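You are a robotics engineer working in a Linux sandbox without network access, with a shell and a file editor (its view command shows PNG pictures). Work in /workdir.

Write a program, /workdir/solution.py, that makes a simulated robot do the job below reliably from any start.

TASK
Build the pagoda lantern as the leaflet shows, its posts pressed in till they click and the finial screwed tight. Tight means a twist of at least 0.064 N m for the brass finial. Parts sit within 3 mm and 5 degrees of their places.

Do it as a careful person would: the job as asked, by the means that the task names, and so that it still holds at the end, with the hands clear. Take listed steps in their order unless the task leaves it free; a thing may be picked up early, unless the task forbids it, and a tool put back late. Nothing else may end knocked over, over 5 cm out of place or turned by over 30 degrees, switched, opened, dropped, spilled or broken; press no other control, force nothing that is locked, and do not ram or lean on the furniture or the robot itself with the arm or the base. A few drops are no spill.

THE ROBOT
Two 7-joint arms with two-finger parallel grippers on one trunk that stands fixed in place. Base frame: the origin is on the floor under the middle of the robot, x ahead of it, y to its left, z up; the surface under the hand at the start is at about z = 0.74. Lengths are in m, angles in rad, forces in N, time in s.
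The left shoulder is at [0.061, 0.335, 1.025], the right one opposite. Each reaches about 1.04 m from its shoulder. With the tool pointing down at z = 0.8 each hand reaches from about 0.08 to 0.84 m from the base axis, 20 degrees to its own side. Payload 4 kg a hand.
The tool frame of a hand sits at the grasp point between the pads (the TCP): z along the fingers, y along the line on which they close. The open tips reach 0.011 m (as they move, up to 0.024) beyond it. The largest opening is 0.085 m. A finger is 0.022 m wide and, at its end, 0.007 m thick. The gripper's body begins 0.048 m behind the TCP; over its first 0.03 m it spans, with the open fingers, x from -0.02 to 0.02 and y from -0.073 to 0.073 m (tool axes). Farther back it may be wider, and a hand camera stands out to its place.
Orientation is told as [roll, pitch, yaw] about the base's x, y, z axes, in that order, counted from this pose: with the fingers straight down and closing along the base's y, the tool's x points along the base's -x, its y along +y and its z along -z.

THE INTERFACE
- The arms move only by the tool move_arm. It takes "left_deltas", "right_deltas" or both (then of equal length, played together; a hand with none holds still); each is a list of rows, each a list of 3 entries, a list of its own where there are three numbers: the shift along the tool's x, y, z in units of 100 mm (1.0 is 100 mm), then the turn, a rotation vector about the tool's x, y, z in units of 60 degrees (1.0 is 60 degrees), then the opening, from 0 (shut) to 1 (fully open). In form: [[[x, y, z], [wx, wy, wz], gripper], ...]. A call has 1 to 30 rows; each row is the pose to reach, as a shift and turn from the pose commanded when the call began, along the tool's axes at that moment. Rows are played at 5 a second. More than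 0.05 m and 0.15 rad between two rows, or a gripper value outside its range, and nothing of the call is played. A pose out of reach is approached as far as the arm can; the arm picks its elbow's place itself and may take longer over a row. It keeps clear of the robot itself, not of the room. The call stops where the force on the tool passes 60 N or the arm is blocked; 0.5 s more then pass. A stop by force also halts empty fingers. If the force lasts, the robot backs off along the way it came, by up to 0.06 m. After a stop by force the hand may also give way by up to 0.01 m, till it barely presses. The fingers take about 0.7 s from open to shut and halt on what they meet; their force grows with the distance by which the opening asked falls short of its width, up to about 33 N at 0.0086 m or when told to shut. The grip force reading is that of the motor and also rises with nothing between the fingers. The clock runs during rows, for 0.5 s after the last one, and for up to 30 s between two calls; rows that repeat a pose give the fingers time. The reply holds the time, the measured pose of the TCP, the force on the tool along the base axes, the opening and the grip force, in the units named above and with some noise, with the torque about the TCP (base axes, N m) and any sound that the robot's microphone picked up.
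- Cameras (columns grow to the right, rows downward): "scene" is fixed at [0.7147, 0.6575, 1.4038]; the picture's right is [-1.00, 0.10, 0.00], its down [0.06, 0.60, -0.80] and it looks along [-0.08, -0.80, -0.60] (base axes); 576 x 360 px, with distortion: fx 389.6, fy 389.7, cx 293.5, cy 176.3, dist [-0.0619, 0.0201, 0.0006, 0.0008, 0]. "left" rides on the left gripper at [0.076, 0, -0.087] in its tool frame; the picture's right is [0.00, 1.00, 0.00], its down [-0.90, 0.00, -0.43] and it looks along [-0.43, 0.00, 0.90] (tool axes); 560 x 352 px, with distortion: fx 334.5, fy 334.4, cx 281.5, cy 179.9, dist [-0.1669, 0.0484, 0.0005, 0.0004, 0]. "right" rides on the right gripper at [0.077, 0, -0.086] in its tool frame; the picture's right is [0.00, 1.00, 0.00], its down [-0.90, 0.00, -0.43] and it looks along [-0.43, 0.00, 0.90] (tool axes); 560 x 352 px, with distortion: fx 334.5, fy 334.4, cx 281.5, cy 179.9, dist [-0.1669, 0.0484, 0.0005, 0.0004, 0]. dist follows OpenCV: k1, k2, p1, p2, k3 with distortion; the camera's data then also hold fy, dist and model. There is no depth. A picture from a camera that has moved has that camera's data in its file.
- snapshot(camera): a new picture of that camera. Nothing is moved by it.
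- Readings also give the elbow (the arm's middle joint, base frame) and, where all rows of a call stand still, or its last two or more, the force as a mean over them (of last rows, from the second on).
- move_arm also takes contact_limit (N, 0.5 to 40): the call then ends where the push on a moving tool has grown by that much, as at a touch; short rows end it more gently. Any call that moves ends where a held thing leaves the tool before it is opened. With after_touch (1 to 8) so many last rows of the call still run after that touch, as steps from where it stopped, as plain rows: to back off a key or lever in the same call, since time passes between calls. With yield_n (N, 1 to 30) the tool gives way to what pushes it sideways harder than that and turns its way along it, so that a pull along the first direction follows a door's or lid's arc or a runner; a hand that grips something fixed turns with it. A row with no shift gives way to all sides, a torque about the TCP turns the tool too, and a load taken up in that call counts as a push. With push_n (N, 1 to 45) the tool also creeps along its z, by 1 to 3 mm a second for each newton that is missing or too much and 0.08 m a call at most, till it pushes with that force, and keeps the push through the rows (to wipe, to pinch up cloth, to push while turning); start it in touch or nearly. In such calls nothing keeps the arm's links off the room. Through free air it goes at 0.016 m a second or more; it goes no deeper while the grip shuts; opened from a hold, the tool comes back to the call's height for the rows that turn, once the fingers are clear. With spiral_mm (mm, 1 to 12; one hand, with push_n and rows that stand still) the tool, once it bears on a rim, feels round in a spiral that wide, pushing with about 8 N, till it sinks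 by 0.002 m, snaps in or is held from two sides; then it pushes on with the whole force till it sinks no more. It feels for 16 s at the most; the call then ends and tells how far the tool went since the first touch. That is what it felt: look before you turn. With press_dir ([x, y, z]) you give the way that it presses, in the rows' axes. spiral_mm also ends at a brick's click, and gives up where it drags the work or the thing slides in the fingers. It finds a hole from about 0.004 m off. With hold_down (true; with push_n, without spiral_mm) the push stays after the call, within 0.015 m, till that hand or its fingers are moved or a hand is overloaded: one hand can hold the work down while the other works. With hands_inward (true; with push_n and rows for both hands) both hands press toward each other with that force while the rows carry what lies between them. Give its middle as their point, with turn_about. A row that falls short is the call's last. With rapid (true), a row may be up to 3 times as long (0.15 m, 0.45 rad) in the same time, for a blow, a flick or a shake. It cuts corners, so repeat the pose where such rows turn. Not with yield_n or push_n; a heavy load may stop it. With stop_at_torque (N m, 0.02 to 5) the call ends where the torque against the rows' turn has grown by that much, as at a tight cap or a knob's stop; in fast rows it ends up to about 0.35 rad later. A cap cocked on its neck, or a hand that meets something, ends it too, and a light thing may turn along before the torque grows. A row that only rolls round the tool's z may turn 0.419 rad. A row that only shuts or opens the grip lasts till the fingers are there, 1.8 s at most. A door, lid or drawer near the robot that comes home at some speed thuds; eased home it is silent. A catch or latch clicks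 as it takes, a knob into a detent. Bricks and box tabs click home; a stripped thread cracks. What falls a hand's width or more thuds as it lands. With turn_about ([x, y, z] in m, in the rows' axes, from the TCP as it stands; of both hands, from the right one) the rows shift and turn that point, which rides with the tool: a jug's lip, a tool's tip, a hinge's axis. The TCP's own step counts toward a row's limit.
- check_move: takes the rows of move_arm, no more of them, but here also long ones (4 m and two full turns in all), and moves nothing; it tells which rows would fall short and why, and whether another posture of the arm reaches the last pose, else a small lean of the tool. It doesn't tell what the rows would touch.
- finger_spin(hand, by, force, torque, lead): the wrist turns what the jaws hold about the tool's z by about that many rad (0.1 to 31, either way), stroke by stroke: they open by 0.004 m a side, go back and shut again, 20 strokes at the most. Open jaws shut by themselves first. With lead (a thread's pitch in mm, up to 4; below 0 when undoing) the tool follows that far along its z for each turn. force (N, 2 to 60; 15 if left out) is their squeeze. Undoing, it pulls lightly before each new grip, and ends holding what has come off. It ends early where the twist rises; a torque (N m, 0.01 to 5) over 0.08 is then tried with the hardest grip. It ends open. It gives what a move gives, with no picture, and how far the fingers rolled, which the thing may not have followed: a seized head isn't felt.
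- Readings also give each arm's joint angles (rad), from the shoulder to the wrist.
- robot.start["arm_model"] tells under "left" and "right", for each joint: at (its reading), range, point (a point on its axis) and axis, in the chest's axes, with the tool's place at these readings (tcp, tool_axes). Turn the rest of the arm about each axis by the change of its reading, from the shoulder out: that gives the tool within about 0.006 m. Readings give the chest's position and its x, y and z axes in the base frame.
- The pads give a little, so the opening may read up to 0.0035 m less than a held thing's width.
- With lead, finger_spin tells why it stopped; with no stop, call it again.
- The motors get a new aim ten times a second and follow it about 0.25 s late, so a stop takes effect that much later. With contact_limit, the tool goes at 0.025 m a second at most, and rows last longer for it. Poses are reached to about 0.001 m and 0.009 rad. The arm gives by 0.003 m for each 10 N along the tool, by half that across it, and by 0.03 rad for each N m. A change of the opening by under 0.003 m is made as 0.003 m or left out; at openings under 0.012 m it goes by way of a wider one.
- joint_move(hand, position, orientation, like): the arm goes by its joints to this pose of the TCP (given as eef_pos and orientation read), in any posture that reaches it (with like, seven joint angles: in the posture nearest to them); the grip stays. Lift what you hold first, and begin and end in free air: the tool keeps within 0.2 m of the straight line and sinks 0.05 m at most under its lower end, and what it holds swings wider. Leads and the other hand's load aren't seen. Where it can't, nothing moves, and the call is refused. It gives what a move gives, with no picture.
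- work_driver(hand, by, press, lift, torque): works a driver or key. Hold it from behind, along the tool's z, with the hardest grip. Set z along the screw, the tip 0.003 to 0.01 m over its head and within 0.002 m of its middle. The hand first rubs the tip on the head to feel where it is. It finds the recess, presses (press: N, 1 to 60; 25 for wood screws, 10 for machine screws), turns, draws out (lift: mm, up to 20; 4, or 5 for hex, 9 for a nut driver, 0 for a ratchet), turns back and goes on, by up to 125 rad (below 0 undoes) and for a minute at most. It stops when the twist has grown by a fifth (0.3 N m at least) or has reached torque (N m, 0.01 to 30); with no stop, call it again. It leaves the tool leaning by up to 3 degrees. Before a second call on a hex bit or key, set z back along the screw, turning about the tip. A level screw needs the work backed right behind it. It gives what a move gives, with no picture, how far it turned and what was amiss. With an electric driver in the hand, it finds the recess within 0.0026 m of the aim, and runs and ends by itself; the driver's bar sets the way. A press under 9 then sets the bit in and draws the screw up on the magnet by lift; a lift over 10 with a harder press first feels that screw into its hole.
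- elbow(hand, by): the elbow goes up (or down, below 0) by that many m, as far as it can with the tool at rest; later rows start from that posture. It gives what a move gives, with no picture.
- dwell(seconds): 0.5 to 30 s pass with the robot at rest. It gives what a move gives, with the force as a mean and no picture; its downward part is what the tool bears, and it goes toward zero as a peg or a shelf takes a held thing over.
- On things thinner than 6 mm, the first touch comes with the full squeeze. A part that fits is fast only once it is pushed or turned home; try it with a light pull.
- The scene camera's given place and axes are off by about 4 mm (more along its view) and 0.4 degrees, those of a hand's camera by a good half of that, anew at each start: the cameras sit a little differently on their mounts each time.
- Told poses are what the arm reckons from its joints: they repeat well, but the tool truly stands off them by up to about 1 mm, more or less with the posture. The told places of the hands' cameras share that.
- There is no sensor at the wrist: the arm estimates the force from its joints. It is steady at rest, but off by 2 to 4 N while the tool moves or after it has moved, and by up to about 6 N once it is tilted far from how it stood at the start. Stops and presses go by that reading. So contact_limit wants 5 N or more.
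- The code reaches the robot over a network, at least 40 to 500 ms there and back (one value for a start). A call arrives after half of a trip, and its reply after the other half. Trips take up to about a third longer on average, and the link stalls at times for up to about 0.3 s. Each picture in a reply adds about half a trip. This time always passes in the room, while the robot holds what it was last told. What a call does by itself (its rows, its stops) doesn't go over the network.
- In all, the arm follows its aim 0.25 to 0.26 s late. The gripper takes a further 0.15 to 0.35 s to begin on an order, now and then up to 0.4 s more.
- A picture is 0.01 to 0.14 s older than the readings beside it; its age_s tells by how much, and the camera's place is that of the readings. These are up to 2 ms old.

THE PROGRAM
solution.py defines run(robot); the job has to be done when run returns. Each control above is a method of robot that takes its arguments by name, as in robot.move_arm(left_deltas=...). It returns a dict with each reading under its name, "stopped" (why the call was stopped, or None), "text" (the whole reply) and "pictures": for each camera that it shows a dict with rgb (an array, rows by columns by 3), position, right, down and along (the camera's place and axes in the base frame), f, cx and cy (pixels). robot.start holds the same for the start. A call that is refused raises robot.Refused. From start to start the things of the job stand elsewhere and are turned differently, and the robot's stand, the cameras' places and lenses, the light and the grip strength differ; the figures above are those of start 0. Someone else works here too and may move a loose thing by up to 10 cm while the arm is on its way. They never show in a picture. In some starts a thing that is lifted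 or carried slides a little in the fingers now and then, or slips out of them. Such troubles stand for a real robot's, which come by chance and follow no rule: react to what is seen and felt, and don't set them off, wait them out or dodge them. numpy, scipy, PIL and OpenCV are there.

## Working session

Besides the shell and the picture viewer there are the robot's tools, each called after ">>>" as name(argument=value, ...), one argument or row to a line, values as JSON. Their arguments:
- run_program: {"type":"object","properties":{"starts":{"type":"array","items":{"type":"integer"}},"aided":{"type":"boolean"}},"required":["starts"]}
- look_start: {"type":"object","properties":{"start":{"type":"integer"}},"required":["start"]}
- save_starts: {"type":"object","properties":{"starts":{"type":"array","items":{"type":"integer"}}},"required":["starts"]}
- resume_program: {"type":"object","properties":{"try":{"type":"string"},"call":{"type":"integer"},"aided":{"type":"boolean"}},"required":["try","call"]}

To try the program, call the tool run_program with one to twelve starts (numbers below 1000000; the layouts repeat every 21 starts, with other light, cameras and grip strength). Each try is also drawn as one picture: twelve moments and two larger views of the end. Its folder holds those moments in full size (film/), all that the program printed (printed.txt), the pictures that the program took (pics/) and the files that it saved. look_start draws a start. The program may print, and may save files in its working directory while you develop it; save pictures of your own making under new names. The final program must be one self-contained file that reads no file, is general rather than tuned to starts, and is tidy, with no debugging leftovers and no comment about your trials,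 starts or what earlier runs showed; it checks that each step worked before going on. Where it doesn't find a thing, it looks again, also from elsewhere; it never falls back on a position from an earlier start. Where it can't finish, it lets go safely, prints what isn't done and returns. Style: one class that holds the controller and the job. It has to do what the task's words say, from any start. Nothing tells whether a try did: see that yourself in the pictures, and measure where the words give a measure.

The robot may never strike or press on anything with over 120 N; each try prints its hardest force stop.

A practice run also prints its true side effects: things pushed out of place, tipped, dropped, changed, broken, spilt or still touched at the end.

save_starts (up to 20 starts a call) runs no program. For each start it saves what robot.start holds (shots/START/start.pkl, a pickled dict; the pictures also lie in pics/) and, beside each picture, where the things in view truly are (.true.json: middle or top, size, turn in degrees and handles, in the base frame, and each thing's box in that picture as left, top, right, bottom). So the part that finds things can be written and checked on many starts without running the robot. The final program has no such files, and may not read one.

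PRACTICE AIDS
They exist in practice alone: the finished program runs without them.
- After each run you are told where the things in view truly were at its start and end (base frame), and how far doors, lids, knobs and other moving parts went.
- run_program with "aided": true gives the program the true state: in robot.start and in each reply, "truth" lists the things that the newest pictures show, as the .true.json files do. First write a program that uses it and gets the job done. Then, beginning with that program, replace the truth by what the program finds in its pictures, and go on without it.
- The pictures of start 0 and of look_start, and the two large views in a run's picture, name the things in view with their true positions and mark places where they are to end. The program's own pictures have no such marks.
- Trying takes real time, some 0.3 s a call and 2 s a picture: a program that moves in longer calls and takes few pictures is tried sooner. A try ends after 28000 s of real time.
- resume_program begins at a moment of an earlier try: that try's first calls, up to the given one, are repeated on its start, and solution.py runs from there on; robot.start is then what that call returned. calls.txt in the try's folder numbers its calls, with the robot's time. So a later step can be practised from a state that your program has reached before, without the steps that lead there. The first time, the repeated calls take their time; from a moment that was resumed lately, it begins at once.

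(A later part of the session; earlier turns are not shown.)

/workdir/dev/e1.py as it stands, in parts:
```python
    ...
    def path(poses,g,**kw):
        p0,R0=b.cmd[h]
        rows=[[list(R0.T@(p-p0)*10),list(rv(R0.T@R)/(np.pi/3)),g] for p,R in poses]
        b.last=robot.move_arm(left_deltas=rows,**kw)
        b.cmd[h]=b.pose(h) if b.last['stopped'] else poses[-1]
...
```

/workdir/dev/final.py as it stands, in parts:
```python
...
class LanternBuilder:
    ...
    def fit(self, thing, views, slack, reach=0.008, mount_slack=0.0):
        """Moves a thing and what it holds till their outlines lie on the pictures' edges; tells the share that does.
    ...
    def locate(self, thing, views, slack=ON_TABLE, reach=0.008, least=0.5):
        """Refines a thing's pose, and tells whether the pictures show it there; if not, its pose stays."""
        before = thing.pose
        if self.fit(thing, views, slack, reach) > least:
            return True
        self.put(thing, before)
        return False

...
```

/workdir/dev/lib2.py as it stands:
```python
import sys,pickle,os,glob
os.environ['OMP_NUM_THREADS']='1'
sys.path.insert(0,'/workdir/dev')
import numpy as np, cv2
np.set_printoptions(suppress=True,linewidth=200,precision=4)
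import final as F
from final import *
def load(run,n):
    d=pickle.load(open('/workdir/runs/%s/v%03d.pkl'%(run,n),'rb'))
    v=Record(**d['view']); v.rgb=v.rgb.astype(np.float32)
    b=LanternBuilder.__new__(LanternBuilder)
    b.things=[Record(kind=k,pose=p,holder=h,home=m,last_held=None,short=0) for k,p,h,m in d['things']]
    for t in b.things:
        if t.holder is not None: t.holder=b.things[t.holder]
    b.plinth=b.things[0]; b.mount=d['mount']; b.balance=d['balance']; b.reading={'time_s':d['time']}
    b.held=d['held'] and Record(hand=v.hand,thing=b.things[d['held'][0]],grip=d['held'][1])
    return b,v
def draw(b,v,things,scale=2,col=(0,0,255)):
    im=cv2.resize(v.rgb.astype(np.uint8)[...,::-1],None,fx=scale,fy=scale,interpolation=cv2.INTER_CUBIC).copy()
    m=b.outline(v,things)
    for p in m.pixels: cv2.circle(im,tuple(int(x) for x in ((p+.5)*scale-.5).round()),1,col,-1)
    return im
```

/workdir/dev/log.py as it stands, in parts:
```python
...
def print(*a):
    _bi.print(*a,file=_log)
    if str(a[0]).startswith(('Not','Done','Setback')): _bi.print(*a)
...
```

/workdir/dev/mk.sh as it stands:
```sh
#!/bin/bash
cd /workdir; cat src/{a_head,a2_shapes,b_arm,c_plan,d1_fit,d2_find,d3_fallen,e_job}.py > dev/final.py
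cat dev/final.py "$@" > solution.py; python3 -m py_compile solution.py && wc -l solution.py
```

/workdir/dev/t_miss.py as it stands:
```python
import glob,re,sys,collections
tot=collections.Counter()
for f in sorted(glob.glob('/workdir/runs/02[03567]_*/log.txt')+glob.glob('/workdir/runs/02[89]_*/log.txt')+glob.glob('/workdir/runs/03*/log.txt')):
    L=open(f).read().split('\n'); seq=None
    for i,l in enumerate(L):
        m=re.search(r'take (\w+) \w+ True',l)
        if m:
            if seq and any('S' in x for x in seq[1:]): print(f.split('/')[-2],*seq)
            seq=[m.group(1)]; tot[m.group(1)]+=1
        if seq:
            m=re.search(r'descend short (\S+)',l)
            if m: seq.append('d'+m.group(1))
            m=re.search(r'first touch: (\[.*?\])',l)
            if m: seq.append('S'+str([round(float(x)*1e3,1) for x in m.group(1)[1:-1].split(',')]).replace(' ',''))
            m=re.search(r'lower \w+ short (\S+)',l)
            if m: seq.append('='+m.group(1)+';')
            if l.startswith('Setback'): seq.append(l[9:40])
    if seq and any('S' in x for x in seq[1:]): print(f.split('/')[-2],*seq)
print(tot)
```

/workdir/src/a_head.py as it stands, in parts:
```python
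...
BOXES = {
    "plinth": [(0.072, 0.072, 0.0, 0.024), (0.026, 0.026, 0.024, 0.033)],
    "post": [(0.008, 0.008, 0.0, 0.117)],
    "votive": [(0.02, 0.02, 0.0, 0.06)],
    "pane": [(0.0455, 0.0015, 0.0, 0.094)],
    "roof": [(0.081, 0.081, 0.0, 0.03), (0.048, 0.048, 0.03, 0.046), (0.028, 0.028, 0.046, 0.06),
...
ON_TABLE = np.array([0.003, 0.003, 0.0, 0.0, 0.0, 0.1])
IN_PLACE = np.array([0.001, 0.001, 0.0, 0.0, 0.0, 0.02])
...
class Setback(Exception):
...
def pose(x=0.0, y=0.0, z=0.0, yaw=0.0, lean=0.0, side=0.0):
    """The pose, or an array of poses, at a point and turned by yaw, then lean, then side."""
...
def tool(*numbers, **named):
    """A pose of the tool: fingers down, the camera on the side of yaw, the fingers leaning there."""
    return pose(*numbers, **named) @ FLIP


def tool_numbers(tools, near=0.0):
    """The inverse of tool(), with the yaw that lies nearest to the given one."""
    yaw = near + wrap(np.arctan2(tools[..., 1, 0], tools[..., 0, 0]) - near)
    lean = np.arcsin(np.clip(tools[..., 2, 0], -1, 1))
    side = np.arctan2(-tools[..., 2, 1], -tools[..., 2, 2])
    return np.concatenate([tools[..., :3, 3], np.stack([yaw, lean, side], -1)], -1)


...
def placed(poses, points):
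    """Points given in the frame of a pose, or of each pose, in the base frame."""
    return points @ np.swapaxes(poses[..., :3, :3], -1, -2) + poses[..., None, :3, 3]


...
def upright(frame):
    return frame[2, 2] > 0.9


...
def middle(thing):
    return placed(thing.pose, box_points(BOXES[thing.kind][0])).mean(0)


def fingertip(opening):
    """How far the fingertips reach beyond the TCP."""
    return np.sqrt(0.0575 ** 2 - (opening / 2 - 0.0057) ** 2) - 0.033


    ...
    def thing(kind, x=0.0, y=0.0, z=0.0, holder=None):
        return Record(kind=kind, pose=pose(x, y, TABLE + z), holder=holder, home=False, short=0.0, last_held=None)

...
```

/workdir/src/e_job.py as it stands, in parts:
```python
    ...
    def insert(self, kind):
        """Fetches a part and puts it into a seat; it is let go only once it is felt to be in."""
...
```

```bash
cd /workdir; cat src/d1_fit.py src/d2_find.py src/d3_fallen.py
```

```text
    # ---------------------------------------------------------------- fitting shapes to pictures

    def look(self, hand):
        """Takes a picture with a hand's camera; a held thing is taken to have moved along with that camera."""
        self.call("snapshot", camera=hand)
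        picture = self.reading["pictures"][hand]
        lens = np.array([[picture["f"], 0, picture["cx"]], [0, picture["fy"], picture["cy"]], [0, 0, 1]])
        view = Record(hand=hand, rgb=picture["rgb"].astype(np.float32), told=told_camera(picture), lens=lens,
                      distortion=np.array(picture["dist"], float), opening=self.reading[hand + "_opening"],
                      tool=self.measured(hand))
        if self.held:
            self.held.thing.pose = view.told @ self.rig[hand] @ np.linalg.inv(self.held.grip)
            self.held.grip = np.linalg.inv(self.held.thing.pose) @ view.tool
        self.rig[hand] = np.linalg.inv(view.told) @ view.tool
        return view

    def camera(self, view):
        return view.told @ self.mount[view.hand]

    def sample(self, view, pixels):
        """The picture's colours at pixels, balanced so that the table is grey."""
        columns, rows = np.moveaxis(pixels.astype(np.float32), -1, 0)
        colours = cv2.remap(view.rgb, columns, rows, cv2.INTER_LINEAR, borderMode=cv2.BORDER_REPLICATE)
        return colours * self.balance[view.hand]

    def scene(self, view, things):
        """The bodies in a picture: the given things, then all others, then the hand."""
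        others = [other for other in self.things if not any(other is thing for thing in things)]
        return [(thing.pose, SHAPES[thing.kind]) for thing in things + others] + [(view.tool, hand_shape(view.opening))]

    def outline(self, view, things):
        """Points on the things' visible outlines, with their pixels, normals and the colours on both sides."""
        camera, points, tangents, inner = self.camera(view), [], [], []
        for thing in things:
            for piece in SHAPES[thing.kind]:
                corners = placed(thing.pose, piece.points)
                local = (corners - camera[:3, 3]) @ camera[:3, :3]
                if piece.sharp and local[:, 2].min() > 0.02:
                    flat = (local[:, :2] / local[:, 2:] * view.lens[0, 0]).astype(np.float32)
                    ring = cv2.convexHull(flat, returnPoints=False).ravel()
                    ring = np.append(ring, ring[0])
                    lengths = np.append(0, np.cumsum(np.linalg.norm(np.diff(flat[ring], axis=0), axis=1)))
                    side, share = np.divmod(np.interp(np.arange(1, lengths[-1], 3), lengths, range(len(ring))), 1)
                    start, end = corners[ring[side.astype(int)]], corners[ring[side.astype(int) + 1]]
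                    points += list(start + share[:, None] * (end - start))
                    tangents += list(unit(end - start))
                    inner += [piece.colour] * len(side)
        points, tangents, inner = np.reshape(points, (-1, 3)), np.reshape(tangents, (-1, 3)), np.array(inner, "U5")
        pixels = project(view, camera, points)
        normals = unit(project(view, camera, points + 1e-4 * tangents) - pixels) @ [[0, -1], [1, 0]]
        shown = np.flatnonzero(((pixels > 3) & (pixels < np.array(view.rgb.shape[1::-1]) - 4)).all(1))
        outer = inner.copy()
        if len(shown):
            probes = pixels[shown] + np.array([-1.6, 0.3, 2.0])[:, None, None] * normals[shown]
            hits = cast(camera[:3, 3], rays_through(view, camera, probes), self.scene(view, things))
            owner, colour, depth = (hit.reshape(3, -1) for hit in hits)
            outer[shown] = colour[2]
            far = np.linalg.norm(points[shown] - camera[:3, 3], axis=1)
            shown = shown[(owner[0] < len(things)) & (colour[0] == inner[shown]) & (depth[0] > far - 0.03)
                          & (colour[1:] != inner[shown]).all(0) & (colour != "hand").all(0)]
        return Record(points=points[shown], pixels=pixels[shown], normals=normals[shown],
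                      inner=inner[shown], outer=outer[shown])

    def edges(self, view, things, reach):
        """Looks across the things' outlines, as far as the reach, for the edges that the picture has."""
        marks = self.outline(view, things)
        marks.found = np.zeros(len(marks.points), bool)
        if not len(marks.points):
            return marks
        far = np.linalg.norm(marks.points.mean(0) - view.told[:3, 3])
        span = max(reach * view.lens[0, 0] / far, 2.0)
        steps = np.arange(-span - 1.5, span + 1.51, 0.25)
        lines = marks.pixels[:, None] + steps[:, None] * marks.normals[:, None]
        along = marks.normals[:, None, ::-1] * (1, -1)
        colours = sum(self.sample(view, lines + shift * along) for shift in (-1, 0, 1)) / 3
        change = np.zeros(colours[:, 12:, 0].shape)
        for names, sign in ((marks.inner, 1), (marks.outer, -1)):
            for name in set(names):
                like = likeness(colours[names == name], name or "table")
                change[names == name] += np.maximum(sign * (like[:, :-12] - like[:, 12:]), 0)
        slope = 4 * np.linalg.norm(gaussian_filter1d(colours, 2.4, axis=1, order=1), axis=-1)[:, 6:-6]
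        peak = (slope[:, 1:-1] >= slope[:, :-2]) & (slope[:, 1:-1] > slope[:, 2:])
        strength = peak * (slope * np.minimum(change, 1))[:, 1:-1]
        best = (strength / (1 + (steps[7:-7] / span) ** 2)).argmax(1)
        before, at, after = (np.take_along_axis(slope, best[:, None] + step, 1)[:, 0] for step in range(3))
        offsets = steps[best + 7] + 0.125 * (before - after) / np.minimum(before - 2 * at + after, -1e-6)
        marks.pixels = marks.pixels + offsets[:, None] * marks.normals
        marks.found = strength[np.arange(len(best)), best] > 4
        return marks

    def fit(self, thing, views, slack, reach=0.008, mount_slack=0.0):
        """Moves a thing and what it holds till their outlines lie on the pictures' edges; tells the share that does.

        The slack says how freely it shifts along, and turns about, the base's axes; the mount's slack says
        the same of the camera of the first view.
        """
        things = self.group(thing)
        hand, scales = views[0].hand, np.concatenate([slack, mount_slack * np.ones(6)])
        for share in (1, 0.6, 0.3, 0.1, 0.05):
            marks = [self.edges(view, things, share * reach) for view in views]
            pivot = pose(*middle(thing))

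            def errors(change):
                motion, mount = pivot @ nudge(change[:6]) @ np.linalg.inv(pivot), nudge(change[6:])
                return np.concatenate([((project(view, self.camera(view) @ mount, placed(motion, mark.points))
                                         - mark.pixels) * mark.normals).sum(1)[mark.found]
                                       for view, mark in zip(views, marks)])

            start, step = errors(np.zeros(12)), np.zeros(12)
            slopes = np.column_stack([(errors(0.01 * change) - start) / 0.01 for change in np.diag(scales)])
            for width in np.geomspace(max(2 * np.abs(start).mean() if len(start) else 0, 0.5), 0.4 + share, 8):
                weighted = slopes.T / (1 + ((start + slopes @ step) / width) ** 2)
                step = np.linalg.solve(weighted @ slopes + np.eye(12), -weighted @ start)
            left = errors(step * scales)
            self.put(thing, pivot @ nudge((step * scales)[:6]) @ np.linalg.inv(pivot) @ thing.pose)
            self.mount[hand] = self.mount[hand] @ nudge((step * scales)[6:])
        return (abs(left) < 1).sum() / max(sum(len(mark.found) for mark in marks), 20)

    # ---------------------------------------------------------------- finding the things

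    def group(self, thing):
        return [thing] + [other for other in self.things if other.holder is thing]

    def put(self, thing, where):
        motion = where @ np.linalg.inv(thing.pose)
        for member in self.group(thing):
            member.pose = motion @ member.pose

    def evidence(self, views, colour, height):
        """For each picture, how far every other cell of the map looks like a material, and which it shows."""
        likes, shown = [], []
        for view in views:
            camera = self.camera(view)
            pixels = project(view, camera, MAP_POINTS + height * UP)
            fingers = project(view, camera, placed(view.tool, np.array([[PAD, 0, fingertip(view.opening)]])))
            likes.append(likeness(self.sample(view, pixels), colour))
            shown.append(((pixels > 0) & (pixels < (view.rgb.shape[1] - 1, fingers[0, 1] - 2))).all(-1))
        return np.array(likes) * shown, np.array(shown)

    def matches(self, thing, stance, views):
        """The places at which the pictures have the colours of a thing in that stance, with their scores."""
        half = int(np.linalg.norm(placed(stance, box_points(BOXES[thing.kind][0]))[:, :2], axis=1).max() / 2 / CELL) + 4
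        x, y = np.mgrid[-half:half + 1, -half:half + 1] * 2 * CELL
        bodies = [(stance @ np.linalg.inv(thing.pose) @ member.pose, SHAPES[member.kind])
                  for member in self.group(thing) if member.kind != "pane"]
        rays = unit(np.stack([x, y, 0 * x + TABLE - 20], -1)).reshape(-1, 3)
        owner, colour, depth = (hits.reshape(x.shape) for hits in cast(20 * UP, rays, bodies))
        height = 20 - np.minimum(depth, 20)
        patches = [(colour == name) & (height // 0.012 == level) for name in COLOURS
                   for level in np.unique(height[colour == name] // 0.012)]
        total = sum(np.sqrt(patch.sum()) for patch in patches)
        rim = binary_dilation(owner >= 0, iterations=3) & ~binary_dilation(owner >= 0)
        layers = [(colour[patch][0], height[patch].mean(), patch / np.sqrt(patch.sum()) / total)
                  for patch in sorted(patches, key=np.sum)]
        layers += [(*layers[-1][:2], -0.5 * rim / rim.sum()), ("table", TABLE, 0.4 * rim / rim.sum())]
        yaws = np.arange(64) * np.pi / 32
        scores = np.zeros((len(yaws), *MAP_POINTS.shape[:2]), np.float32)
        for name, level, weights in layers:
            likes, shown = self.evidence(views, name, level)
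            mean = (likes.sum(0) / (shown.sum(0) + 0.3)).astype(np.float32)
            for score, yaw in zip(scores, yaws):
                turn = cv2.getRotationMatrix2D((half, half), np.degrees(yaw), 1)
                score += cv2.filter2D(mean, -1, cv2.warpAffine(weights, turn, x.shape))
        peaks = (scores > 0.45) & (scores == maximum_filter(scores, (25, 9, 9), mode="wrap"))
        return [(scores[way, row, column], pose(*MAP_POINTS[row, column, :2], 0.0, yaws[way] + turn) @ stance)
                for way, row, column in np.argwhere(peaks) for turn in ([0.0] if upright(stance) else [0.0, -0.5, 0.5])]

    def locate(self, thing, views, slack=ON_TABLE, reach=0.008, least=0.5):
        """Refines a thing's pose, and tells whether the pictures show it there; if not, its pose stays."""
        before = thing.pose
        if self.fit(thing, views, slack, reach) > least:
            return True
        self.put(thing, before)
        return False

    def find(self, thing, views):
        """Searches the whole table for a thing that is broad enough to stand out; tells whether it was found."""
        if thing.kind in ("post", "pane"):
            return False
        matches = [match for stance in stances(thing.kind) for match in self.matches(thing, stance, views)]
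        tried, best, share = [], thing.pose, 0.0
        for _, where in sorted(matches, key=lambda match: -match[0]):
            repeated = upright(where) and any(upright(other) and distance(where, other) < 0.012 for other in tried)
            if share < 0.75 and len(tried) < 60 and not repeated:
                tried.append(where)
                self.put(thing, where)
                fitting = self.fit(thing, views, ON_TABLE, min(max(BOXES[thing.kind][0]) / 4, 0.024))
                if fitting > share:
                    best, share = thing.pose, fitting
        self.put(thing, best)
        return share > 0.6

    def confirm(self, thing, view):
        """Makes sure from a close view that a thing is where it was, and refines its pose."""
        if not self.locate(thing.holder or thing, [view]):
            raise Setback(f"the {(thing.holder or thing).kind} is no longer where it was")
        if thing.holder and not self.locate(thing, [view], IN_PLACE, 0.003, 0.4):
            thing.holder = None
            raise Setback(f"the {thing.kind} is not in its place")

    def view_of(self, hand, thing, yaw=0.0, lean=0.44):
        """Looks at a thing from nearby, with the hand turned and leaning as nearly like this as it can."""
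        yaws, leans = (a.ravel() for a in np.meshgrid(np.arange(-13, 14) / 10, np.arange(-4, 18) / 20))
        targets = tool(*middle(thing), self.bearing(hand, thing.pose) + yaws, leans) @ pose(0.002, 0.0, -0.175)
        cost = 0.1 * self.strain(hand, raised(targets, 0.02), 0.55) + (yaws - yaw) ** 2 + 4 * (leans - lean) ** 2
        if not np.isfinite(cost).any():
            raise Setback(f"the {thing.kind} is out of reach")
        self.travel(hand, targets[cost.argmin()], FULL_OPENING)
        return self.look(hand)

    def views_round(self, hand, thing):
        return [self.view_of(hand, thing, *way) for way in ((-1.3, 0.25), (0.0, 0.7), (0.0, -0.1), (1.3, 0.25))]

    def overview(self, attempt):
        """Pictures of the whole table from above, taken from other places at each attempt."""
        shift = 0.03 * min(attempt, 1) * np.array([np.cos(2.4 * attempt), np.sin(2.4 * attempt)])
        views = []
        for hand in sorted(HANDS, key=lambda hand: -distance(self.aim[hand], self.rest_pose(hand))):
            for spot in ((0.5, 0.1), (0.66, 0.1), (0.66, 0.32), (0.5, 0.32)):
                x, y = spot + shift
                self.travel(hand, tool(x, y * np.sign(self.shoulder[hand][1]), 1.08, 0.0, 0.5), FULL_OPENING)
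                views.append(self.look(hand))
        return views

    def calibrate(self, views):
        """Finds each camera's colour cast from the table, and how it truly sits from views round the plinth."""
        for hand in HANDS:
            colours = np.concatenate([view.rgb[:200:4, ::4].reshape(-1, 3) for view in views if view.hand == hand])
            greys = colours[(colours.max(1) < 1.35 * colours.min(1)) & (colours.min(1) > 80)]
            self.balance[hand], self.mount[hand] = 160 / np.median(greys, 0), np.eye(4)
        matches = self.matches(self.plinth, pose(z=TABLE), views)
        if not matches:
            raise Setback("the plinth is not to be seen")
        self.plinth.pose = max(matches, key=lambda match: match[0])[1]
        for hand in (views[-1].hand, views[0].hand):
            own = [view for view in views if view.hand == hand] + self.views_round(hand, self.plinth)
            if self.fit(self.plinth, own, ON_TABLE, 0.012, ON_MOUNT) < 0.6:
                raise Setback("the plinth is no longer where it was")

    def map_table(self, views):
        """Maps where the table is bare, and gives a height to all else on it that doesn't belong to the job."""
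        self.clutter = np.full(MAP_SIZE, TABLE, np.float32)
        known = self.padded(self.heights(self.things), 0.012)[::2, ::2] > TABLE + 0.013
        grey = self.evidence(views, "table", TABLE)[0].max(0) > 0.5
        patches = label(binary_opening(grey | known, iterations=3))[0]
        table = patches == np.bincount(patches.ravel())[1:].argmax() + 1
        foreign = binary_opening(np.maximum.accumulate(table & ~known) & ~table, iterations=3)
        heights = foreign * np.minimum(0.05 + 1.2 * CELL * distance_transform_edt(foreign), 0.15)
        self.clutter += np.kron(heights, np.ones((2, 2)))
        self.bare = np.kron(table, np.ones((2, 2))) > 0

    def seek(self, thing, views):
        """Looks for a thing where it was, then where it may have fallen, then all over; tells whether it was found."""
        if thing.holder and (thing.holder is self.plinth or thing.last_held is None):
            return True
        before = thing.pose
        if self.locate(thing, views, IN_PLACE if thing.holder else ON_TABLE):
            return True
        if self.recover(thing, views) or self.find(thing, views):
            thing.holder = None
            return True
        self.put(thing, before)
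        return False

    def survey(self, attempt):
        """Looks the table over, and finds every thing that isn't where it was."""
        views = self.overview(attempt)
        if self.bare is None:
            self.calibrate(views)
        missing = [thing.kind for thing in self.things if not self.seek(thing, views)]
        if self.bare is None or not missing:
            self.map_table(views)
        if missing:
            raise Setback(f"the {missing[0]} is not to be seen")

    # ---------------------------------------------------------------- finding a part that has fallen

    def surplus(self, thing, view):
        """A picture that is 1 where it has a thing's colour, 0 where something else accounts for that, else -1."""
        colour = SHAPES[thing.kind][0].colour
        covered = {name: np.zeros(view.rgb.shape[:2], np.uint8) for name in (colour, "hand")}
        for frame, solids in self.scene(view, [thing])[1:]:
            for piece in solids:
                if piece.colour in covered:
                    pixels = project(view, self.camera(view), placed(frame, piece.points)).round().astype(np.int32)
                    cv2.fillConvexPoly(covered[piece.colour], cv2.convexHull(pixels), 1)
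        picture = 2 * likeness(view.rgb * self.balance[view.hand], colour) - 1
        picture = np.minimum(picture, ~binary_dilation(covered[colour], iterations=2))
        return np.where(covered["hand"], 0, picture).astype(np.float32)

    def search(self, thing, views):
        """The resting pose, near where a thing was last held, in which it best covers the surplus of its colour."""
        pictures, random = [self.surplus(thing, view) for view in views], np.random.default_rng(0)
        ground = self.heights([other for other in self.things if other is not thing])
        body = solid("", np.vstack([piece.points for piece in SHAPES[thing.kind]]))
        points = random.uniform(body.points.min(0), body.points.max(0), (500, 3))
        points = points[(points @ body.planes[:, :3].T + body.planes[:, 3]).max(1) < 0][:100]
        centre = points.mean(0)
        points -= centre

        def seen(spots):
            for view, picture in zip(views, pictures):
                pixels = project(view, self.camera(view), spots).astype(np.float32)
                yield cv2.remap(picture, pixels, None, cv2.INTER_LINEAR), pixels - pixels.mean(1, keepdims=True)

        def scores(poses):
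            cover = sum(values.mean(1) * np.sqrt(abs(np.linalg.det(pixels.transpose(0, 2, 1) @ pixels)))
                        for values, pixels in seen(placed(poses, points)))
            return cover * (1 - 20 * np.minimum(abs(self.headroom(poses, points, ground)), 0.02))

        floor = MAP_POINTS[np.linalg.norm(MAP_POINTS[..., :2] - thing.last_held, axis=-1) < SCATTER]
        spots = floor + (TABLE + np.arange(1, 28)[:, None, None] * 0.008) * UP
        seeds = spots.reshape(-1, 3)[np.argsort(-sum(values for values, _ in seen(spots)), axis=None)[:200]]
        yaw, roll = random.uniform(0, 2 * np.pi, (2, 6000))
        lean = np.clip(random.uniform(-1, 2, 6000), 0, 1) * np.pi / 2
        poses = pose(*random.choice(seeds, 6000).T, yaw, lean) @ pose(*random.choice(points, 6000).T, roll)
        sizes = np.outer(np.linspace(0, 1, 20), np.repeat([0.01, 0.25], 3))
        for spread in np.geomspace(1, 0.05, 12):
            best = poses[np.argsort(-scores(poses))[:100]]
            steps = spread * sizes * random.normal(size=(100, 20, 6))
            poses = (best[:, None] @ pose(*np.moveaxis(steps, -1, 0))).reshape(-1, 4, 4)
        return best[0] @ pose(*-centre)

    def pin_down(self, thing, views):
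        """Fits a roughly placed thing either end up, and tells the share of its outline that the pictures show.

        The votive's ends look alike; its top is taken to point up, or away from where it fell.
        """
        away, fits = middle(thing) - (*thing.last_held, TABLE - 0.05), []
        ends = sorted([thing.pose, thing.pose @ pose(z=BOXES[thing.kind][0][3], lean=np.pi)],
                      key=lambda end: -end[:3, 2] @ away)
        for end in ends[:1 if thing.kind == "votive" else 2]:
            for roll in (0.0, 0.5, 1.0):
                thing.pose = end @ pose(yaw=roll)
                fits.append((self.fit(thing, views, ANYHOW, 0.01), thing.pose))
        share, best = max(fits, key=lambda fit: fit[0])
        if upright(best):
            thing.pose = pose(*best[:3, 3], yaw_of(best))
            if not self.locate(thing, views, SLIDING, least=share - 0.05):
                thing.pose = best
        else:
            thing.pose = pose(*best[:3, 3], np.arctan2(-best[1, 2], -best[0, 2]), np.arccos(best[2, 2]))
        return share

    def recover(self, thing, views):
        """Looks for a part round where it was last held, however it lies, and tells whether it was found."""
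        if thing.last_held is None or thing.kind in ("plinth", "pane"):
            return False
        thing.pose = self.search(thing, views)
        return (self.pin_down(thing, views) > 0.4
                and self.pin_down(thing, views + self.views_round(self.nearest_hand(thing), thing)) > 0.6)
```

```bash
cd /workdir; dev/mk.sh dev/log.py; cat > dev/t_slides.py <<'E'
import sys; sys.path.insert(0,'/workdir/dev')
from lib2 import *
N={'plinth':'lantern plinth','post':'grooved post','pane':'fretwork pane','votive':'pink votive','roof':'pagoda roof','finial':'brass finial'}
runs=[os.path.basename(p) for pre in sys.argv[1:] for p in sorted(glob.glob('/workdir/runs/%s_*'%pre))]
cnt={}
for r in runs:
    for f in sorted(glob.glob('/workdir/runs/%s/v*.pkl'%r)):
        n=int(f[-7:-4])
        try: b,v=load(r,n)
        except Exception as e: continue
        if not b.held or not v.truth: continue
        t=b.held.thing
        c=placed(t.pose,np.array([[0,0,BOXES[t.kind][-1][3]/2]]))[0]
        ts=[x for x in v.truth if x['name']==N[t.kind]]
        if not ts: continue
        x=min(ts,key=lambda x:np.linalg.norm(c-x['centre']))
        d=(np.array(x['centre'])-c)*1e3
        cnt[t.kind]=cnt.get(t.kind,0)+1
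        if upright(t.pose) and (abs(d[2])>2.5 or np.hypot(*d[:2])>3.5 or x['tilt']>1): print(r,n,t.kind,d.round(1),x['tilt'],'op',v.opening)
print(cnt)
E
python3 dev/t_slides.py 020 023 026 027 031
```

```text
1494 solution.py
020_start10 21 post [ 0.5 -0.7 -4.4] 1 op 0.016
020_start10 27 post [-0.5 -0.6 -3.2] 0 op 0.016
020_start11 62 roof [ 0.6 -0.6 -5.6] 0 op 0.0319
020_start13 51 pane [ 0.6 -0.  -6.1] 0 op 0.0032
020_start3 46 pane [ 5.7  0.3 -0.9] 0 op 0.0032
020_start8 44 post [ 1.1 -0.8 -7.8] 1 op 0.0159
023_start15 45 pane [ 0.3 -0.2 -6. ] 0 op 0.0032
023_start16 87 roof [ 0.3  0.1 -7.6] 0 op 0.0319
023_start39 45 pane [ 2.1  1.4 -4.1] 0 op 0.0032
023_start39 78 pane [-5.2 -0.8  0.3] 0 op 0.0032
023_start39 79 pane [-5.3 -0.1 -0.3] 0 op 0.0032
023_start40 22 post [ 0.3 -0.2 -4.4] 0 op 0.0161
026_start54 19 post [-0.7 -0.5 -3. ] 0 op 0.0158
026_start54 59 pane [ -3.4  11.1 -24.3] 14 op 0.0036
026_start54 60 pane [ -4.   10.1 -25.4] 13 op 0.0036
026_start54 61 pane [ -5.1  12.4 -24.9] 16 op 0.0036
026_start54 62 pane [ -5.7  15.5 -24.4] 20 op 0.0036
026_start55 24 post [ 0.1  0.1 -3.1] 0 op 0.0159
026_start60 56 pane [ 1.3 -0.4 -4.1] 0 op 0.0032
026_start61 58 roof [-1.3 -0.7 -4. ] 1 op 0.032
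026_start61 59 roof [-0.5 -0.7 -3.9] 1 op 0.032
027_start68 35 pane [ -0.5  -0.3 -22.4] 1 op 0.0033
027_start69 41 pane [-1.1 -0.6 -6.8] 0 op 0.0031
027_start69 54 roof [ -0.5  -0.4 -10.8] 0 op 0.0319
027_start69 55 roof [-2.  -0.1 -4.8] 1 op 0.0319
027_start70 41 pane [  2.    0.7 -39.3] 1 op 0.0032
027_start70 49 pane [-0.   0.9 -4.5] 0 op 0.0032
027_start71 34 post [-3.1  1.   0.1] 3 op 0.016
027_start71 35 post [-5.   1.8 -0. ] 7 op 0.016
027_start71 36 post [-7.5  2.7 -2.5] 10 op 0.016
027_start72 39 pane [ 0.4  1.4 -6.2] 1 op 0.0033
027_start75 22 post [ -0.2  -0.2 -14.3] 1 op 0.0161
027_start75 61 finial [-0.1 -0.1 -2.9] 0 op 0.026
031_start81 21 post [-0.6  0.1 -2.9] 0 op 0.016
031_start81 43 pane [ 0.2 -0.1 -6.5] 1 op 0.0032
031_start81 47 pane [ 0.4 -0.6 -4.6] 0 op 0.0032
031_start84 21 post [-1.5  0.7 -8.1] 0 op 0.016
031_start86 35 votive [ 1.5 -1.1 -4.3] 0 op 0.0396
031_start86 47 pane [  1.8  -2.4 -40.4] 1 op 0.0033
031_start86 48 pane [  0.2  -0.7 -39.8] 3 op 0.0033
031_start86 49 pane [  0.2  -1.9 -40.7] 2 op 0.0033
031_start86 50 pane [  0.9  -1.6 -40.1] 1 op 0.0033
031_start86 61 pane [ 0.4  0.3 -7. ] 0 op 0.0033
031_start86 70 roof [ 0.1  0.3 -3. ] 1 op 0.0318
031_start91 42 pane [ -0.9  12.1 -41.8] 14 op 0.0036
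031_start91 43 pane [  0.5  10.8 -42. ] 12 op 0.0032
031_start92 59 votive [-0.2  0.2 -7. ] 0 op 0.0398
031_start96 37 pane [-0.6 -0.4 -5. ] 1 op 0.0033
031_start96 54 roof [ 1.8 -0.6 -5.3] 0 op 0.0319
{'finial': 204, 'post': 497, 'votive': 145, 'pane': 483, 'roof': 116, 'plinth': 26}
```

```bash
cd /workdir; grep -n -B14 -A14 "Setback" runs/031_start86/log.txt | cut -c1-170; for s in 84 92; do grep -B3 -A3 Setback runs/031_start$s/log.txt | cut -c1-150; done; python3 dev/t_miss.py 2>&1 | tail -20
```

```text
138- 495.6 descend short 89.8 off [-0.6  1.5]
139- 497.3 descend short 77.2 off [-1.1  2.2]
140- 499.2 descend short 63.0 off [-1.3  2.5]
141- 499.2 lower pane short 63.0 [0.604, -0.023, 0.9, -1.472, 0.11, -0.003]
142- 501.8   fit v49 plinth q 0.80 d [0.1 1.8 0. ] err [0.5 1.2 0.5] tilt 0
143- 506.9 descend short 84.9 off [-0.8  0.8]
144- 508.1 descend short 84.9 off [-0.5  1. ]
145- 509.3 descend short 84.5 off [-0.5  1.2]
146- 509.3 lower pane short 84.5 [0.605, -0.023, 0.921, -1.494, 0.093, 0.002]
147- 511.9   fit v50 plinth q 0.85 d [0.8 0.2 0. ] err [0.2 1.4 0.5] tilt 0
148- 517.7 descend short 74.2 off [-1.2  0.3]
149- 518.8 descend short 74.1 off [-1.1  0.2]
150- 520.2 descend short 66.4 off [-1. -0.]
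151- 520.2 lower pane short 66.4 [0.606, -0.023, 0.903, -1.498, 0.103, -0.004]
152:Setback: the pane doesn't go into its place
153- 532.7 descend short -5.3 off [ 5.6 -1.8]
154- 532.7 lower pane short -5.3 [0.615, 0.261, 0.788, 0.078, 0.107, 0.001]
155- 570.3   fit v58 plinth q 0.80 d [ 0.7 -1.   0. ] err [-0.   0.4  0.5] tilt 0
156- 570.3   fit v58 roof q 0.88 d [-0.  -0.1  0. ] err [0.1 0.6 0.5] tilt 0
157- 570.3   fit v58 post block q 0.92 d [ 0.3 -0.   0. ] err [ 0.  -0.5 -0. ] tilt 0
158- 570.3   fit v58 pane block q 0.91 d [0.6 0.7 0. ] err [ 0.2  1.4 -0. ] tilt 0
159- 570.3   fit v58 finial q 0.91 d [-4.2 -0.8  0. ] err [ 1.1 -0.8 -0.7] tilt 82
160- 570.3   fit v58 pane q 0.58 d [ 0.7 -0.4  0. ] err [ 0.1  0.6 -0. ] tilt 0
161- 570.3 map_table cpu 79
162- 588.0   fit v59 pane block q 0.87 d [-1.  -0.1  0. ] err [-0.7  1.3 -0. ] tilt 0
163- 588.0   fit v59 pane q 0.90 d [-1.   0.1  0. ] err [-1.3  0.3 -0. ] tilt 0
164- 594.6   fit v60 pane q 0.80 d [ 0.6 -0.3 -0. ] err [-0.5 -0.2  0.3] tilt 0
165- 594.6 take pane left True cost 0.2 [0.626, 0.21, 0.819, 0.103, 0.2, -0.0] op 0.0033 cpu 81
166- 598.1   fit v61 plinth q 0.83 d [-0.4  0.4 -0. ] err [-0.4  0.8  0.5] tilt 0
 363.2 lower votive short 1.5 [0.673, -0.181, 0.801, -0.514, 0.499, -0.002]
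 366.1 put_aside votive -> True [ 0.678 -0.182  0.74 ] up 1.00
 379.7   fit v35 votive q 0.00 d [0. 0. 0.] err [ 55. -63.   0.] tilt 0
Setback: the votive is no longer where it was
 411.5   fit v43 plinth q 0.82 d [ 0.2  0.3 -0. ] err [ 1.4 -0.5  0.5] tilt 0
 411.5   fit v43 roof q 0.87 d [0.  0.2 0. ] err [ 0.7 -0.9  0.5] tilt 0
 411.5   fit v43 post block q 0.98 d [-0.  -0.4  0. ] err [ 1.3 -0.9 -0. ] tilt 0
 410.8   fit v35 votive q 0.92 d [-0.  -0.5  0. ] err [-1.  -0.2 -0.2] tilt 0
 410.8 take votive left True cost 5.3 [0.801, 0.12, 0.801, -0.367, 0.3, 0.0] op 0.0398 cpu 62
 413.1 call move_arm ['stopped in row 5 (left hand): the held thing left the tool; the commanded pose is now the measured one']
Setback: the votive slipped out of the fingers
 449.8   fit v43 plinth q 0.90 d [-0.3 -0.3  0. ] err [-0.5  0.5  0.5] tilt 0
 449.8   fit v43 roof q 0.92 d [-0.2  0.   0. ] err [-0.9  1.   0.5] tilt 0
 449.8   fit v43 post block q 0.98 d [-0.8 -0.3  0. ] err [-0.5  0.5  0. ] tilt 0
--
 449.8   fit v43 finial q 0.99 d [-0.9 -1.8 -0. ] err [-0.9  0.2 -0. ] tilt 0
 449.8 map_table cpu 69
 475.6   fit v44 votive q 0.00 d [0. 0. 0.] err [ 57.1 -74.3  -0. ] tilt 0
Setback: the votive is no longer where it was
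 511.3   fit v52 plinth q 0.91 d [0.1 0.3 0. ] err [-0.4  0.8  0.5] tilt 0
 511.3   fit v52 roof q 0.91 d [0.1 0.2 0. ] err [-0.8  1.2  0.5] tilt 0
 511.3   fit v52 post block q 0.93 d [ 0.   0.2 -0. ] err [-0.4  0.6 -0. ] tilt 0
031_start79 post d8.3 S[-0.3,-1.9,-9.4] =-0.9;
031_start80 post d10.1 S[-2.1,-1.8,-11.4] =-1.5;
031_start80 pane d102.4 S[-0.3,0.0,-83.8] d0.5 =0.5;
031_start80 pane d104.0 S[-3.0,1.9,-85.0] d0.6 =0.6;
031_start81 post d9.7 S[-0.2,-1.0,-9.6] =-0.3;
031_start81 pane d107.8 S[0.1,0.5,-83.9] d6.6 =6.6;
031_start82 post d9.9 S[-3.2,-1.1,-11.4] =-1.6;
031_start84 post d19.1 S[0.0,-4.5,-2.2] =6.1; d6.1 =6.1; d-0.5 =-0.5;
031_start84 post d10.3 S[-1.4,-0.6,-10.9] =-0.7;
031_start86 post d16.5 S[-2.4,-4.9,-2.2] =13.7; d13.6 =13.6; d0.1 =0.1;
031_start86 post d9.0 S[-0.8,-1.0,-9.5] =0.0;
031_start86 pane d121.8 S[-2.3,5.2,-34.6] d43.1 d40.5 =40.5; d89.8 d77.2 d63.0 =63.0; d84.9 d84.9 d84.5 =84.5; d74.2 d74.1 d66.4 =66.4; the pane doesn't go into its pl d-5.3 =-5.3;
031_start86 pane d109.5 S[-0.3,-0.4,-86.2] d7.5 =7.5;
031_start86 pane d102.7 S[-1.4,0.7,-72.6] d0.8 =0.8;
031_start87 post d9.4 S[-1.2,-0.5,-10.6] =-1.3;
031_start91 pane d103.3 S[-4.5,4.0,-26.5] d73.6 d71.7 =71.7; d102.0 S[-2.3,0.3,-58.6] d0.8 =0.8;
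031_start92 post d9.8 S[-3.8,2.2,-9.7] =-0.0;
031_start92 pane d102.1 S[-0.6,0.7,-81.6] d1.0 =1.0;
031_start98 post d9.6 S[-2.3,-1.1,-10.9] =-1.2;
Counter({'post': 327, 'pane': 256, 'finial': 162, 'votive': 98, 'roof': 61, 'plinth': 30})
```

```bash
cd /workdir; cat > dev/t_askew.py <<'E'
import sys; sys.path.insert(0,'/workdir/dev')
from lib2 import *
runs=[os.path.basename(p) for pre in sys.argv[1:] for p in sorted(glob.glob('/workdir/runs/%s_*'%pre))]
out=[]
for r in runs:
    prev=None
    for f in sorted(glob.glob('/workdir/runs/%s/v*.pkl'%r)):
        n=int(f[-7:-4])
        b,v=load(r,n)
        if not b.held or not v.truth or b.held.thing.kind!='pane': continue
        t=b.held.thing
        c=middle(t)
        if c[2]<0.85: continue
        ts=[x for x in v.truth if x['name']=='fretwork pane']
        x=min(ts,key=lambda x:np.linalg.norm(c-x['centre']))
        d=(np.array(x['centre'])-c)*1e3
        out.append((r,n,d,x['tilt'],v.opening,(np.linalg.inv(t.pose)@v.tool)[2,3],tool_numbers(v.tool)[4]))
pickle.dump(out,open('/tmp/askew.pk','wb'))
print(len(out))
E
python3 dev/t_askew.py 020 023 026 027 031; cat > /tmp/a2.py <<'E'
import sys; sys.path.insert(0,'/workdir/dev')
from lib2 import *
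out=pickle.load(open('/tmp/askew.pk','rb'))
qs=[]
for r,n,d,tilt,op,gz,lean in out:
    b,v=load(r,n); t=b.held.thing; p=t.pose
    q=b.fit(t,[v],IN_PLACE,0.003)
    qs.append(q)
    if q<0.5 or abs(d[2])>10: print(r,n,d.round(1),tilt,op,'gz %.3f lean %.2f q %.2f'%(gz,lean,q))
print(np.percentile(qs,[1,5,10,25,50,90]))
print(np.unique([o[4] for o in out],return_counts=True))
E
python3 /tmp/a2.py
```

```text
243
023_start15 37 [ 0.8 -0.3  0.1] 0 0.0032 gz 0.090 lean 0.20 q 0.45
026_start54 59 [ -3.4  11.1 -24.3] 14 0.0036 gz 0.090 lean 0.20 q 0.38
026_start54 60 [ -4.   10.1 -25.4] 13 0.0036 gz 0.090 lean 0.20 q 0.29
026_start54 61 [ -5.1  12.4 -24.9] 16 0.0036 gz 0.090 lean 0.20 q 0.41
026_start54 62 [ -5.7  15.5 -24.4] 20 0.0036 gz 0.090 lean 0.20 q 0.42
027_start68 35 [ -0.5  -0.3 -22.4] 1 0.0033 gz 0.088 lean 0.50 q 0.55
027_start70 41 [  2.    0.7 -39.3] 1 0.0032 gz 0.073 lean 0.10 q 0.36
031_start86 47 [  1.8  -2.4 -40.4] 1 0.0033 gz 0.073 lean 0.10 q 0.48
031_start86 48 [  0.2  -0.7 -39.8] 3 0.0033 gz 0.073 lean 0.09 q 0.58
031_start86 49 [  0.2  -1.9 -40.7] 2 0.0033 gz 0.073 lean 0.09 q 0.66
031_start86 50 [  0.9  -1.6 -40.1] 1 0.0033 gz 0.073 lean 0.09 q 0.59
031_start91 38 [ 2.  -0.2  0.5] 0 0.0032 gz 0.088 lean 0.41 q 0.49
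031_start91 42 [ -0.9  12.1 -41.8] 14 0.0036 gz 0.072 lean 0.09 q 0.39
031_start91 43 [  0.5  10.8 -42. ] 12 0.0032 gz 0.072 lean 0.10 q 0.38
[0.3806 0.5405 0.6202 0.8193 0.9592 1.    ]
(array([0.003 , 0.0031, 0.0032, 0.0033, 0.0036]), array([ 16,  43, 128,  51,   5]))
```

```bash
cd /workdir; cat > /tmp/a3.py <<'E'
import sys,time; sys.path.insert(0,'/workdir/dev')
from lib2 import *
out=pickle.load(open('/tmp/askew.pk','rb'))
res=[]
for k,(r,n,d,tilt,op,gz,lean) in enumerate(out):
    if abs(d[2])<10 and k%3: continue
    b,v=load(r,n); t=b.held.thing; p=t.pose
    t0=time.time()
    q0=b.fit(t,[v],IN_PLACE,0.003)
    tip=(np.linalg.inv(p)@v.tool@pose(z=fingertip(0.003)))[2,3]
    fits=[]
    for side in (-0.33,-0.24,-0.15,0.15,0.24,0.33):
        t.pose=p@pose(z=tip+0.003,side=side)@pose(z=-0.094)
        fits.append((b.fit(t,[v],np.array([.003,.001,.001,.02,.02,.02]),0.006),side,t.pose))
    q,side,w=max(fits,key=lambda f:f[0])
    res.append((q0,q,abs(d[2])>10))
    if q>q0-0.1 or abs(d[2])>10: print(r,n,d.round(1),tilt,'q0 %.2f q %.2f'%(q0,q),side,'tilt %.0f'%np.degrees(np.arccos(w[2,2])),'%.1fs'%(time.time()-t0))
res=np.array(res); print(np.percentile(res[res[:,2]==0,1],[50,90,100]))
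E
python3 /tmp/a3.py
```

```text
020_start1 37 [-0.1  0.1 -0. ] 0 q0 0.99 q 0.94 0.15 tilt 8 0.4s
020_start12 55 [1.7 0.5 0.1] 0 q0 0.66 q 0.79 0.24 tilt 9 0.4s
020_start3 47 [ 1.1  0.2 -1.1] 0 q0 0.77 q 0.88 0.15 tilt 9 0.4s
023_start15 37 [ 0.8 -0.3  0.1] 0 q0 0.45 q 0.78 0.15 tilt 9 0.4s
023_start16 67 [ 0.8 -0.1 -0. ] 0 q0 1.00 q 0.93 -0.15 tilt 8 0.4s
023_start18 39 [ 2.   0.5 -0.2] 0 q0 0.78 q 0.76 -0.15 tilt 9 0.4s
023_start18 51 [-0.5  1.4 -0.6] 0 q0 0.62 q 0.88 0.15 tilt 7 0.4s
023_start36 37 [ 0.4 -1.2 -0.2] 0 q0 0.59 q 0.74 0.15 tilt 9 0.4s
023_start39 45 [ 2.1  1.4 -4.1] 0 q0 0.70 q 0.68 -0.15 tilt 9 0.4s
023_start39 67 [-1.4 -1.3 -1.2] 0 q0 0.61 q 0.88 0.15 tilt 6 0.4s
023_start40 64 [-0.1 -0.6  0.3] 0 q0 0.98 q 0.88 -0.15 tilt 8 0.4s
026_start54 47 [-1.7 -0.7 -0.7] 0 q0 0.66 q 0.62 -0.15 tilt 7 0.4s
026_start54 59 [ -3.4  11.1 -24.3] 14 q0 0.38 q 0.89 -0.33 tilt 14 0.4s
026_start54 60 [ -4.   10.1 -25.4] 13 q0 0.29 q 0.88 -0.24 tilt 13 0.4s
026_start54 61 [ -5.1  12.4 -24.9] 16 q0 0.41 q 0.83 -0.33 tilt 16 0.4s
026_start54 62 [ -5.7  15.5 -24.4] 20 q0 0.42 q 0.85 -0.33 tilt 20 0.4s
026_start56 66 [-1.7  1.   0. ] 0 q0 0.94 q 0.86 0.15 tilt 7 0.4s
026_start58 39 [-0.   0.7 -1.3] 0 q0 0.94 q 0.88 -0.15 tilt 9 0.4s
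026_start63 47 [ 0.1  0.6 -0.4] 0 q0 1.00 q 0.92 -0.15 tilt 7 0.4s
026_start65 47 [-0.4  0.5 -0.2] 0 q0 0.82 q 0.77 -0.15 tilt 9 0.4s
027_start68 35 [ -0.5  -0.3 -22.4] 1 q0 0.55 q 0.53 0.24 tilt 7 0.4s
027_start69 45 [ 0.2 -0.9  0.7] 0 q0 0.88 q 0.80 -0.15 tilt 8 0.4s
027_start70 41 [  2.    0.7 -39.3] 1 q0 0.36 q 0.87 -0.15 tilt 8 0.4s
027_start71 58 [ 0.9  0.3 -0.7] 0 q0 0.57 q 0.78 -0.15 tilt 8 0.4s
027_start72 43 [ 0.1  0.  -0.8] 0 q0 0.79 q 0.91 0.15 tilt 8 0.4s
027_start73 41 [-0.6 -0.2  0.1] 0 q0 0.75 q 0.79 0.15 tilt 8 0.4s
027_start75 46 [0.2 0.1 0.2] 0 q0 0.91 q 0.83 -0.15 tilt 8 0.4s
027_start76 41 [0.3 1.5 0. ] 0 q0 0.95 q 0.92 -0.15 tilt 8 0.4s
027_start77 60 [ 1.6 -0.4  0.3] 0 q0 0.71 q 0.81 -0.15 tilt 8 0.4s
031_start80 37 [ 0.  -0.3  0.7] 1 q0 0.87 q 0.78 -0.15 tilt 11 0.4s
031_start86 47 [  1.8  -2.4 -40.4] 1 q0 0.48 q 0.74 0.15 tilt 9 0.4s
031_start86 48 [  0.2  -0.7 -39.8] 3 q0 0.58 q 0.78 0.15 tilt 8 0.4s
031_start86 49 [  0.2  -1.9 -40.7] 2 q0 0.66 q 0.83 0.15 tilt 9 0.4s
031_start86 50 [  0.9  -1.6 -40.1] 1 q0 0.59 q 0.79 0.15 tilt 9 0.4s
031_start91 38 [ 2.  -0.2  0.5] 0 q0 0.49 q 0.68 -0.15 tilt 8 0.4s
031_start91 42 [ -0.9  12.1 -41.8] 14 q0 0.39 q 0.89 -0.33 tilt 14 0.4s
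031_start91 43 [  0.5  10.8 -42. ] 12 q0 0.38 q 0.93 -0.15 tilt 12 0.4s
031_start92 75 [ 0.5 -0.7 -0.2] 0 q0 0.69 q 0.79 -0.15 tilt 9 0.4s
031_start98 50 [-0.9 -1.  -0. ] 0 q0 0.94 q 0.86 -0.15 tilt 9 0.4s
[0.7929 0.8788 0.9403]
```

```bash
cd /workdir; cat > /tmp/a4.py <<'E'
import sys,time; sys.path.insert(0,'/workdir/dev')
from lib2 import *
out=pickle.load(open('/tmp/askew.pk','rb'))
res=[]
for k,(r,n,d,tilt,op,gz,lean) in enumerate(out):
    if abs(d[2])>2 or k%2: continue
    b,v=load(r,n); t=b.held.thing; p=t.pose; c=middle(t)+d/1e3
    row=[lean,(d@p[:3,0])]
    for s in (-6,-3,0,3,6):
        t.pose=pose(*d/1e3)@p@pose(s/1e3)
        b.locate(t,[v],ON_TABLE)
        row.append((middle(t)-c)@p[:3,0]*1e3)
    # fan
    t.pose=pose(*d/1e3)@p@pose(0.005); p1=t.pose; fits=[]
    for s in range(-8,9,2):
        t.pose=p1@pose(s/1e3); fits.append((b.fit(t,[v],IN_PLACE,0.002),t.pose))
    t.pose=max(fits,key=lambda f:f[0])[1]; row.append((middle(t)-c)@p[:3,0]*1e3)
    res.append(row)
res=np.array(res); print(len(res)); print(np.percentile(abs(res[:,1:]),[50,75,90,97],axis=0).round(1))
for lo,hi in ((0,.15),(.15,.25),(.25,.35),(.35,1)):
    m=(res[:,0]>=lo)&(res[:,0]<hi); print(lo,m.sum(),np.percentile(abs(res[m,1:]),[80],axis=0).round(1) if m.any() else '')
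E
python3 /tmp/a4.py
```

```text
108
[[ 0.5  0.6  0.6  0.6  0.7  0.8  0.6]
 [ 1.1  1.1  1.1  1.   1.1  1.4  1.1]
 [ 1.5  2.3  1.4  1.2  2.2  6.4  1.5]
 [ 2.3  7.8  5.3  1.6  4.6 10.3  5.2]]
0 43 [[1.2 1.2 1.1 1.1 1.1 1.1 1.1]]
0.15 40 [[1.2 1.1 1.  0.9 1.1 6.4 0.9]]
0.25 18 [[1.2 1.3 1.3 1.2 1.7 2.2 2.6]]
0.35 7 [[0.5 1.  0.4 0.4 0.4 2.7 4.2]]
```

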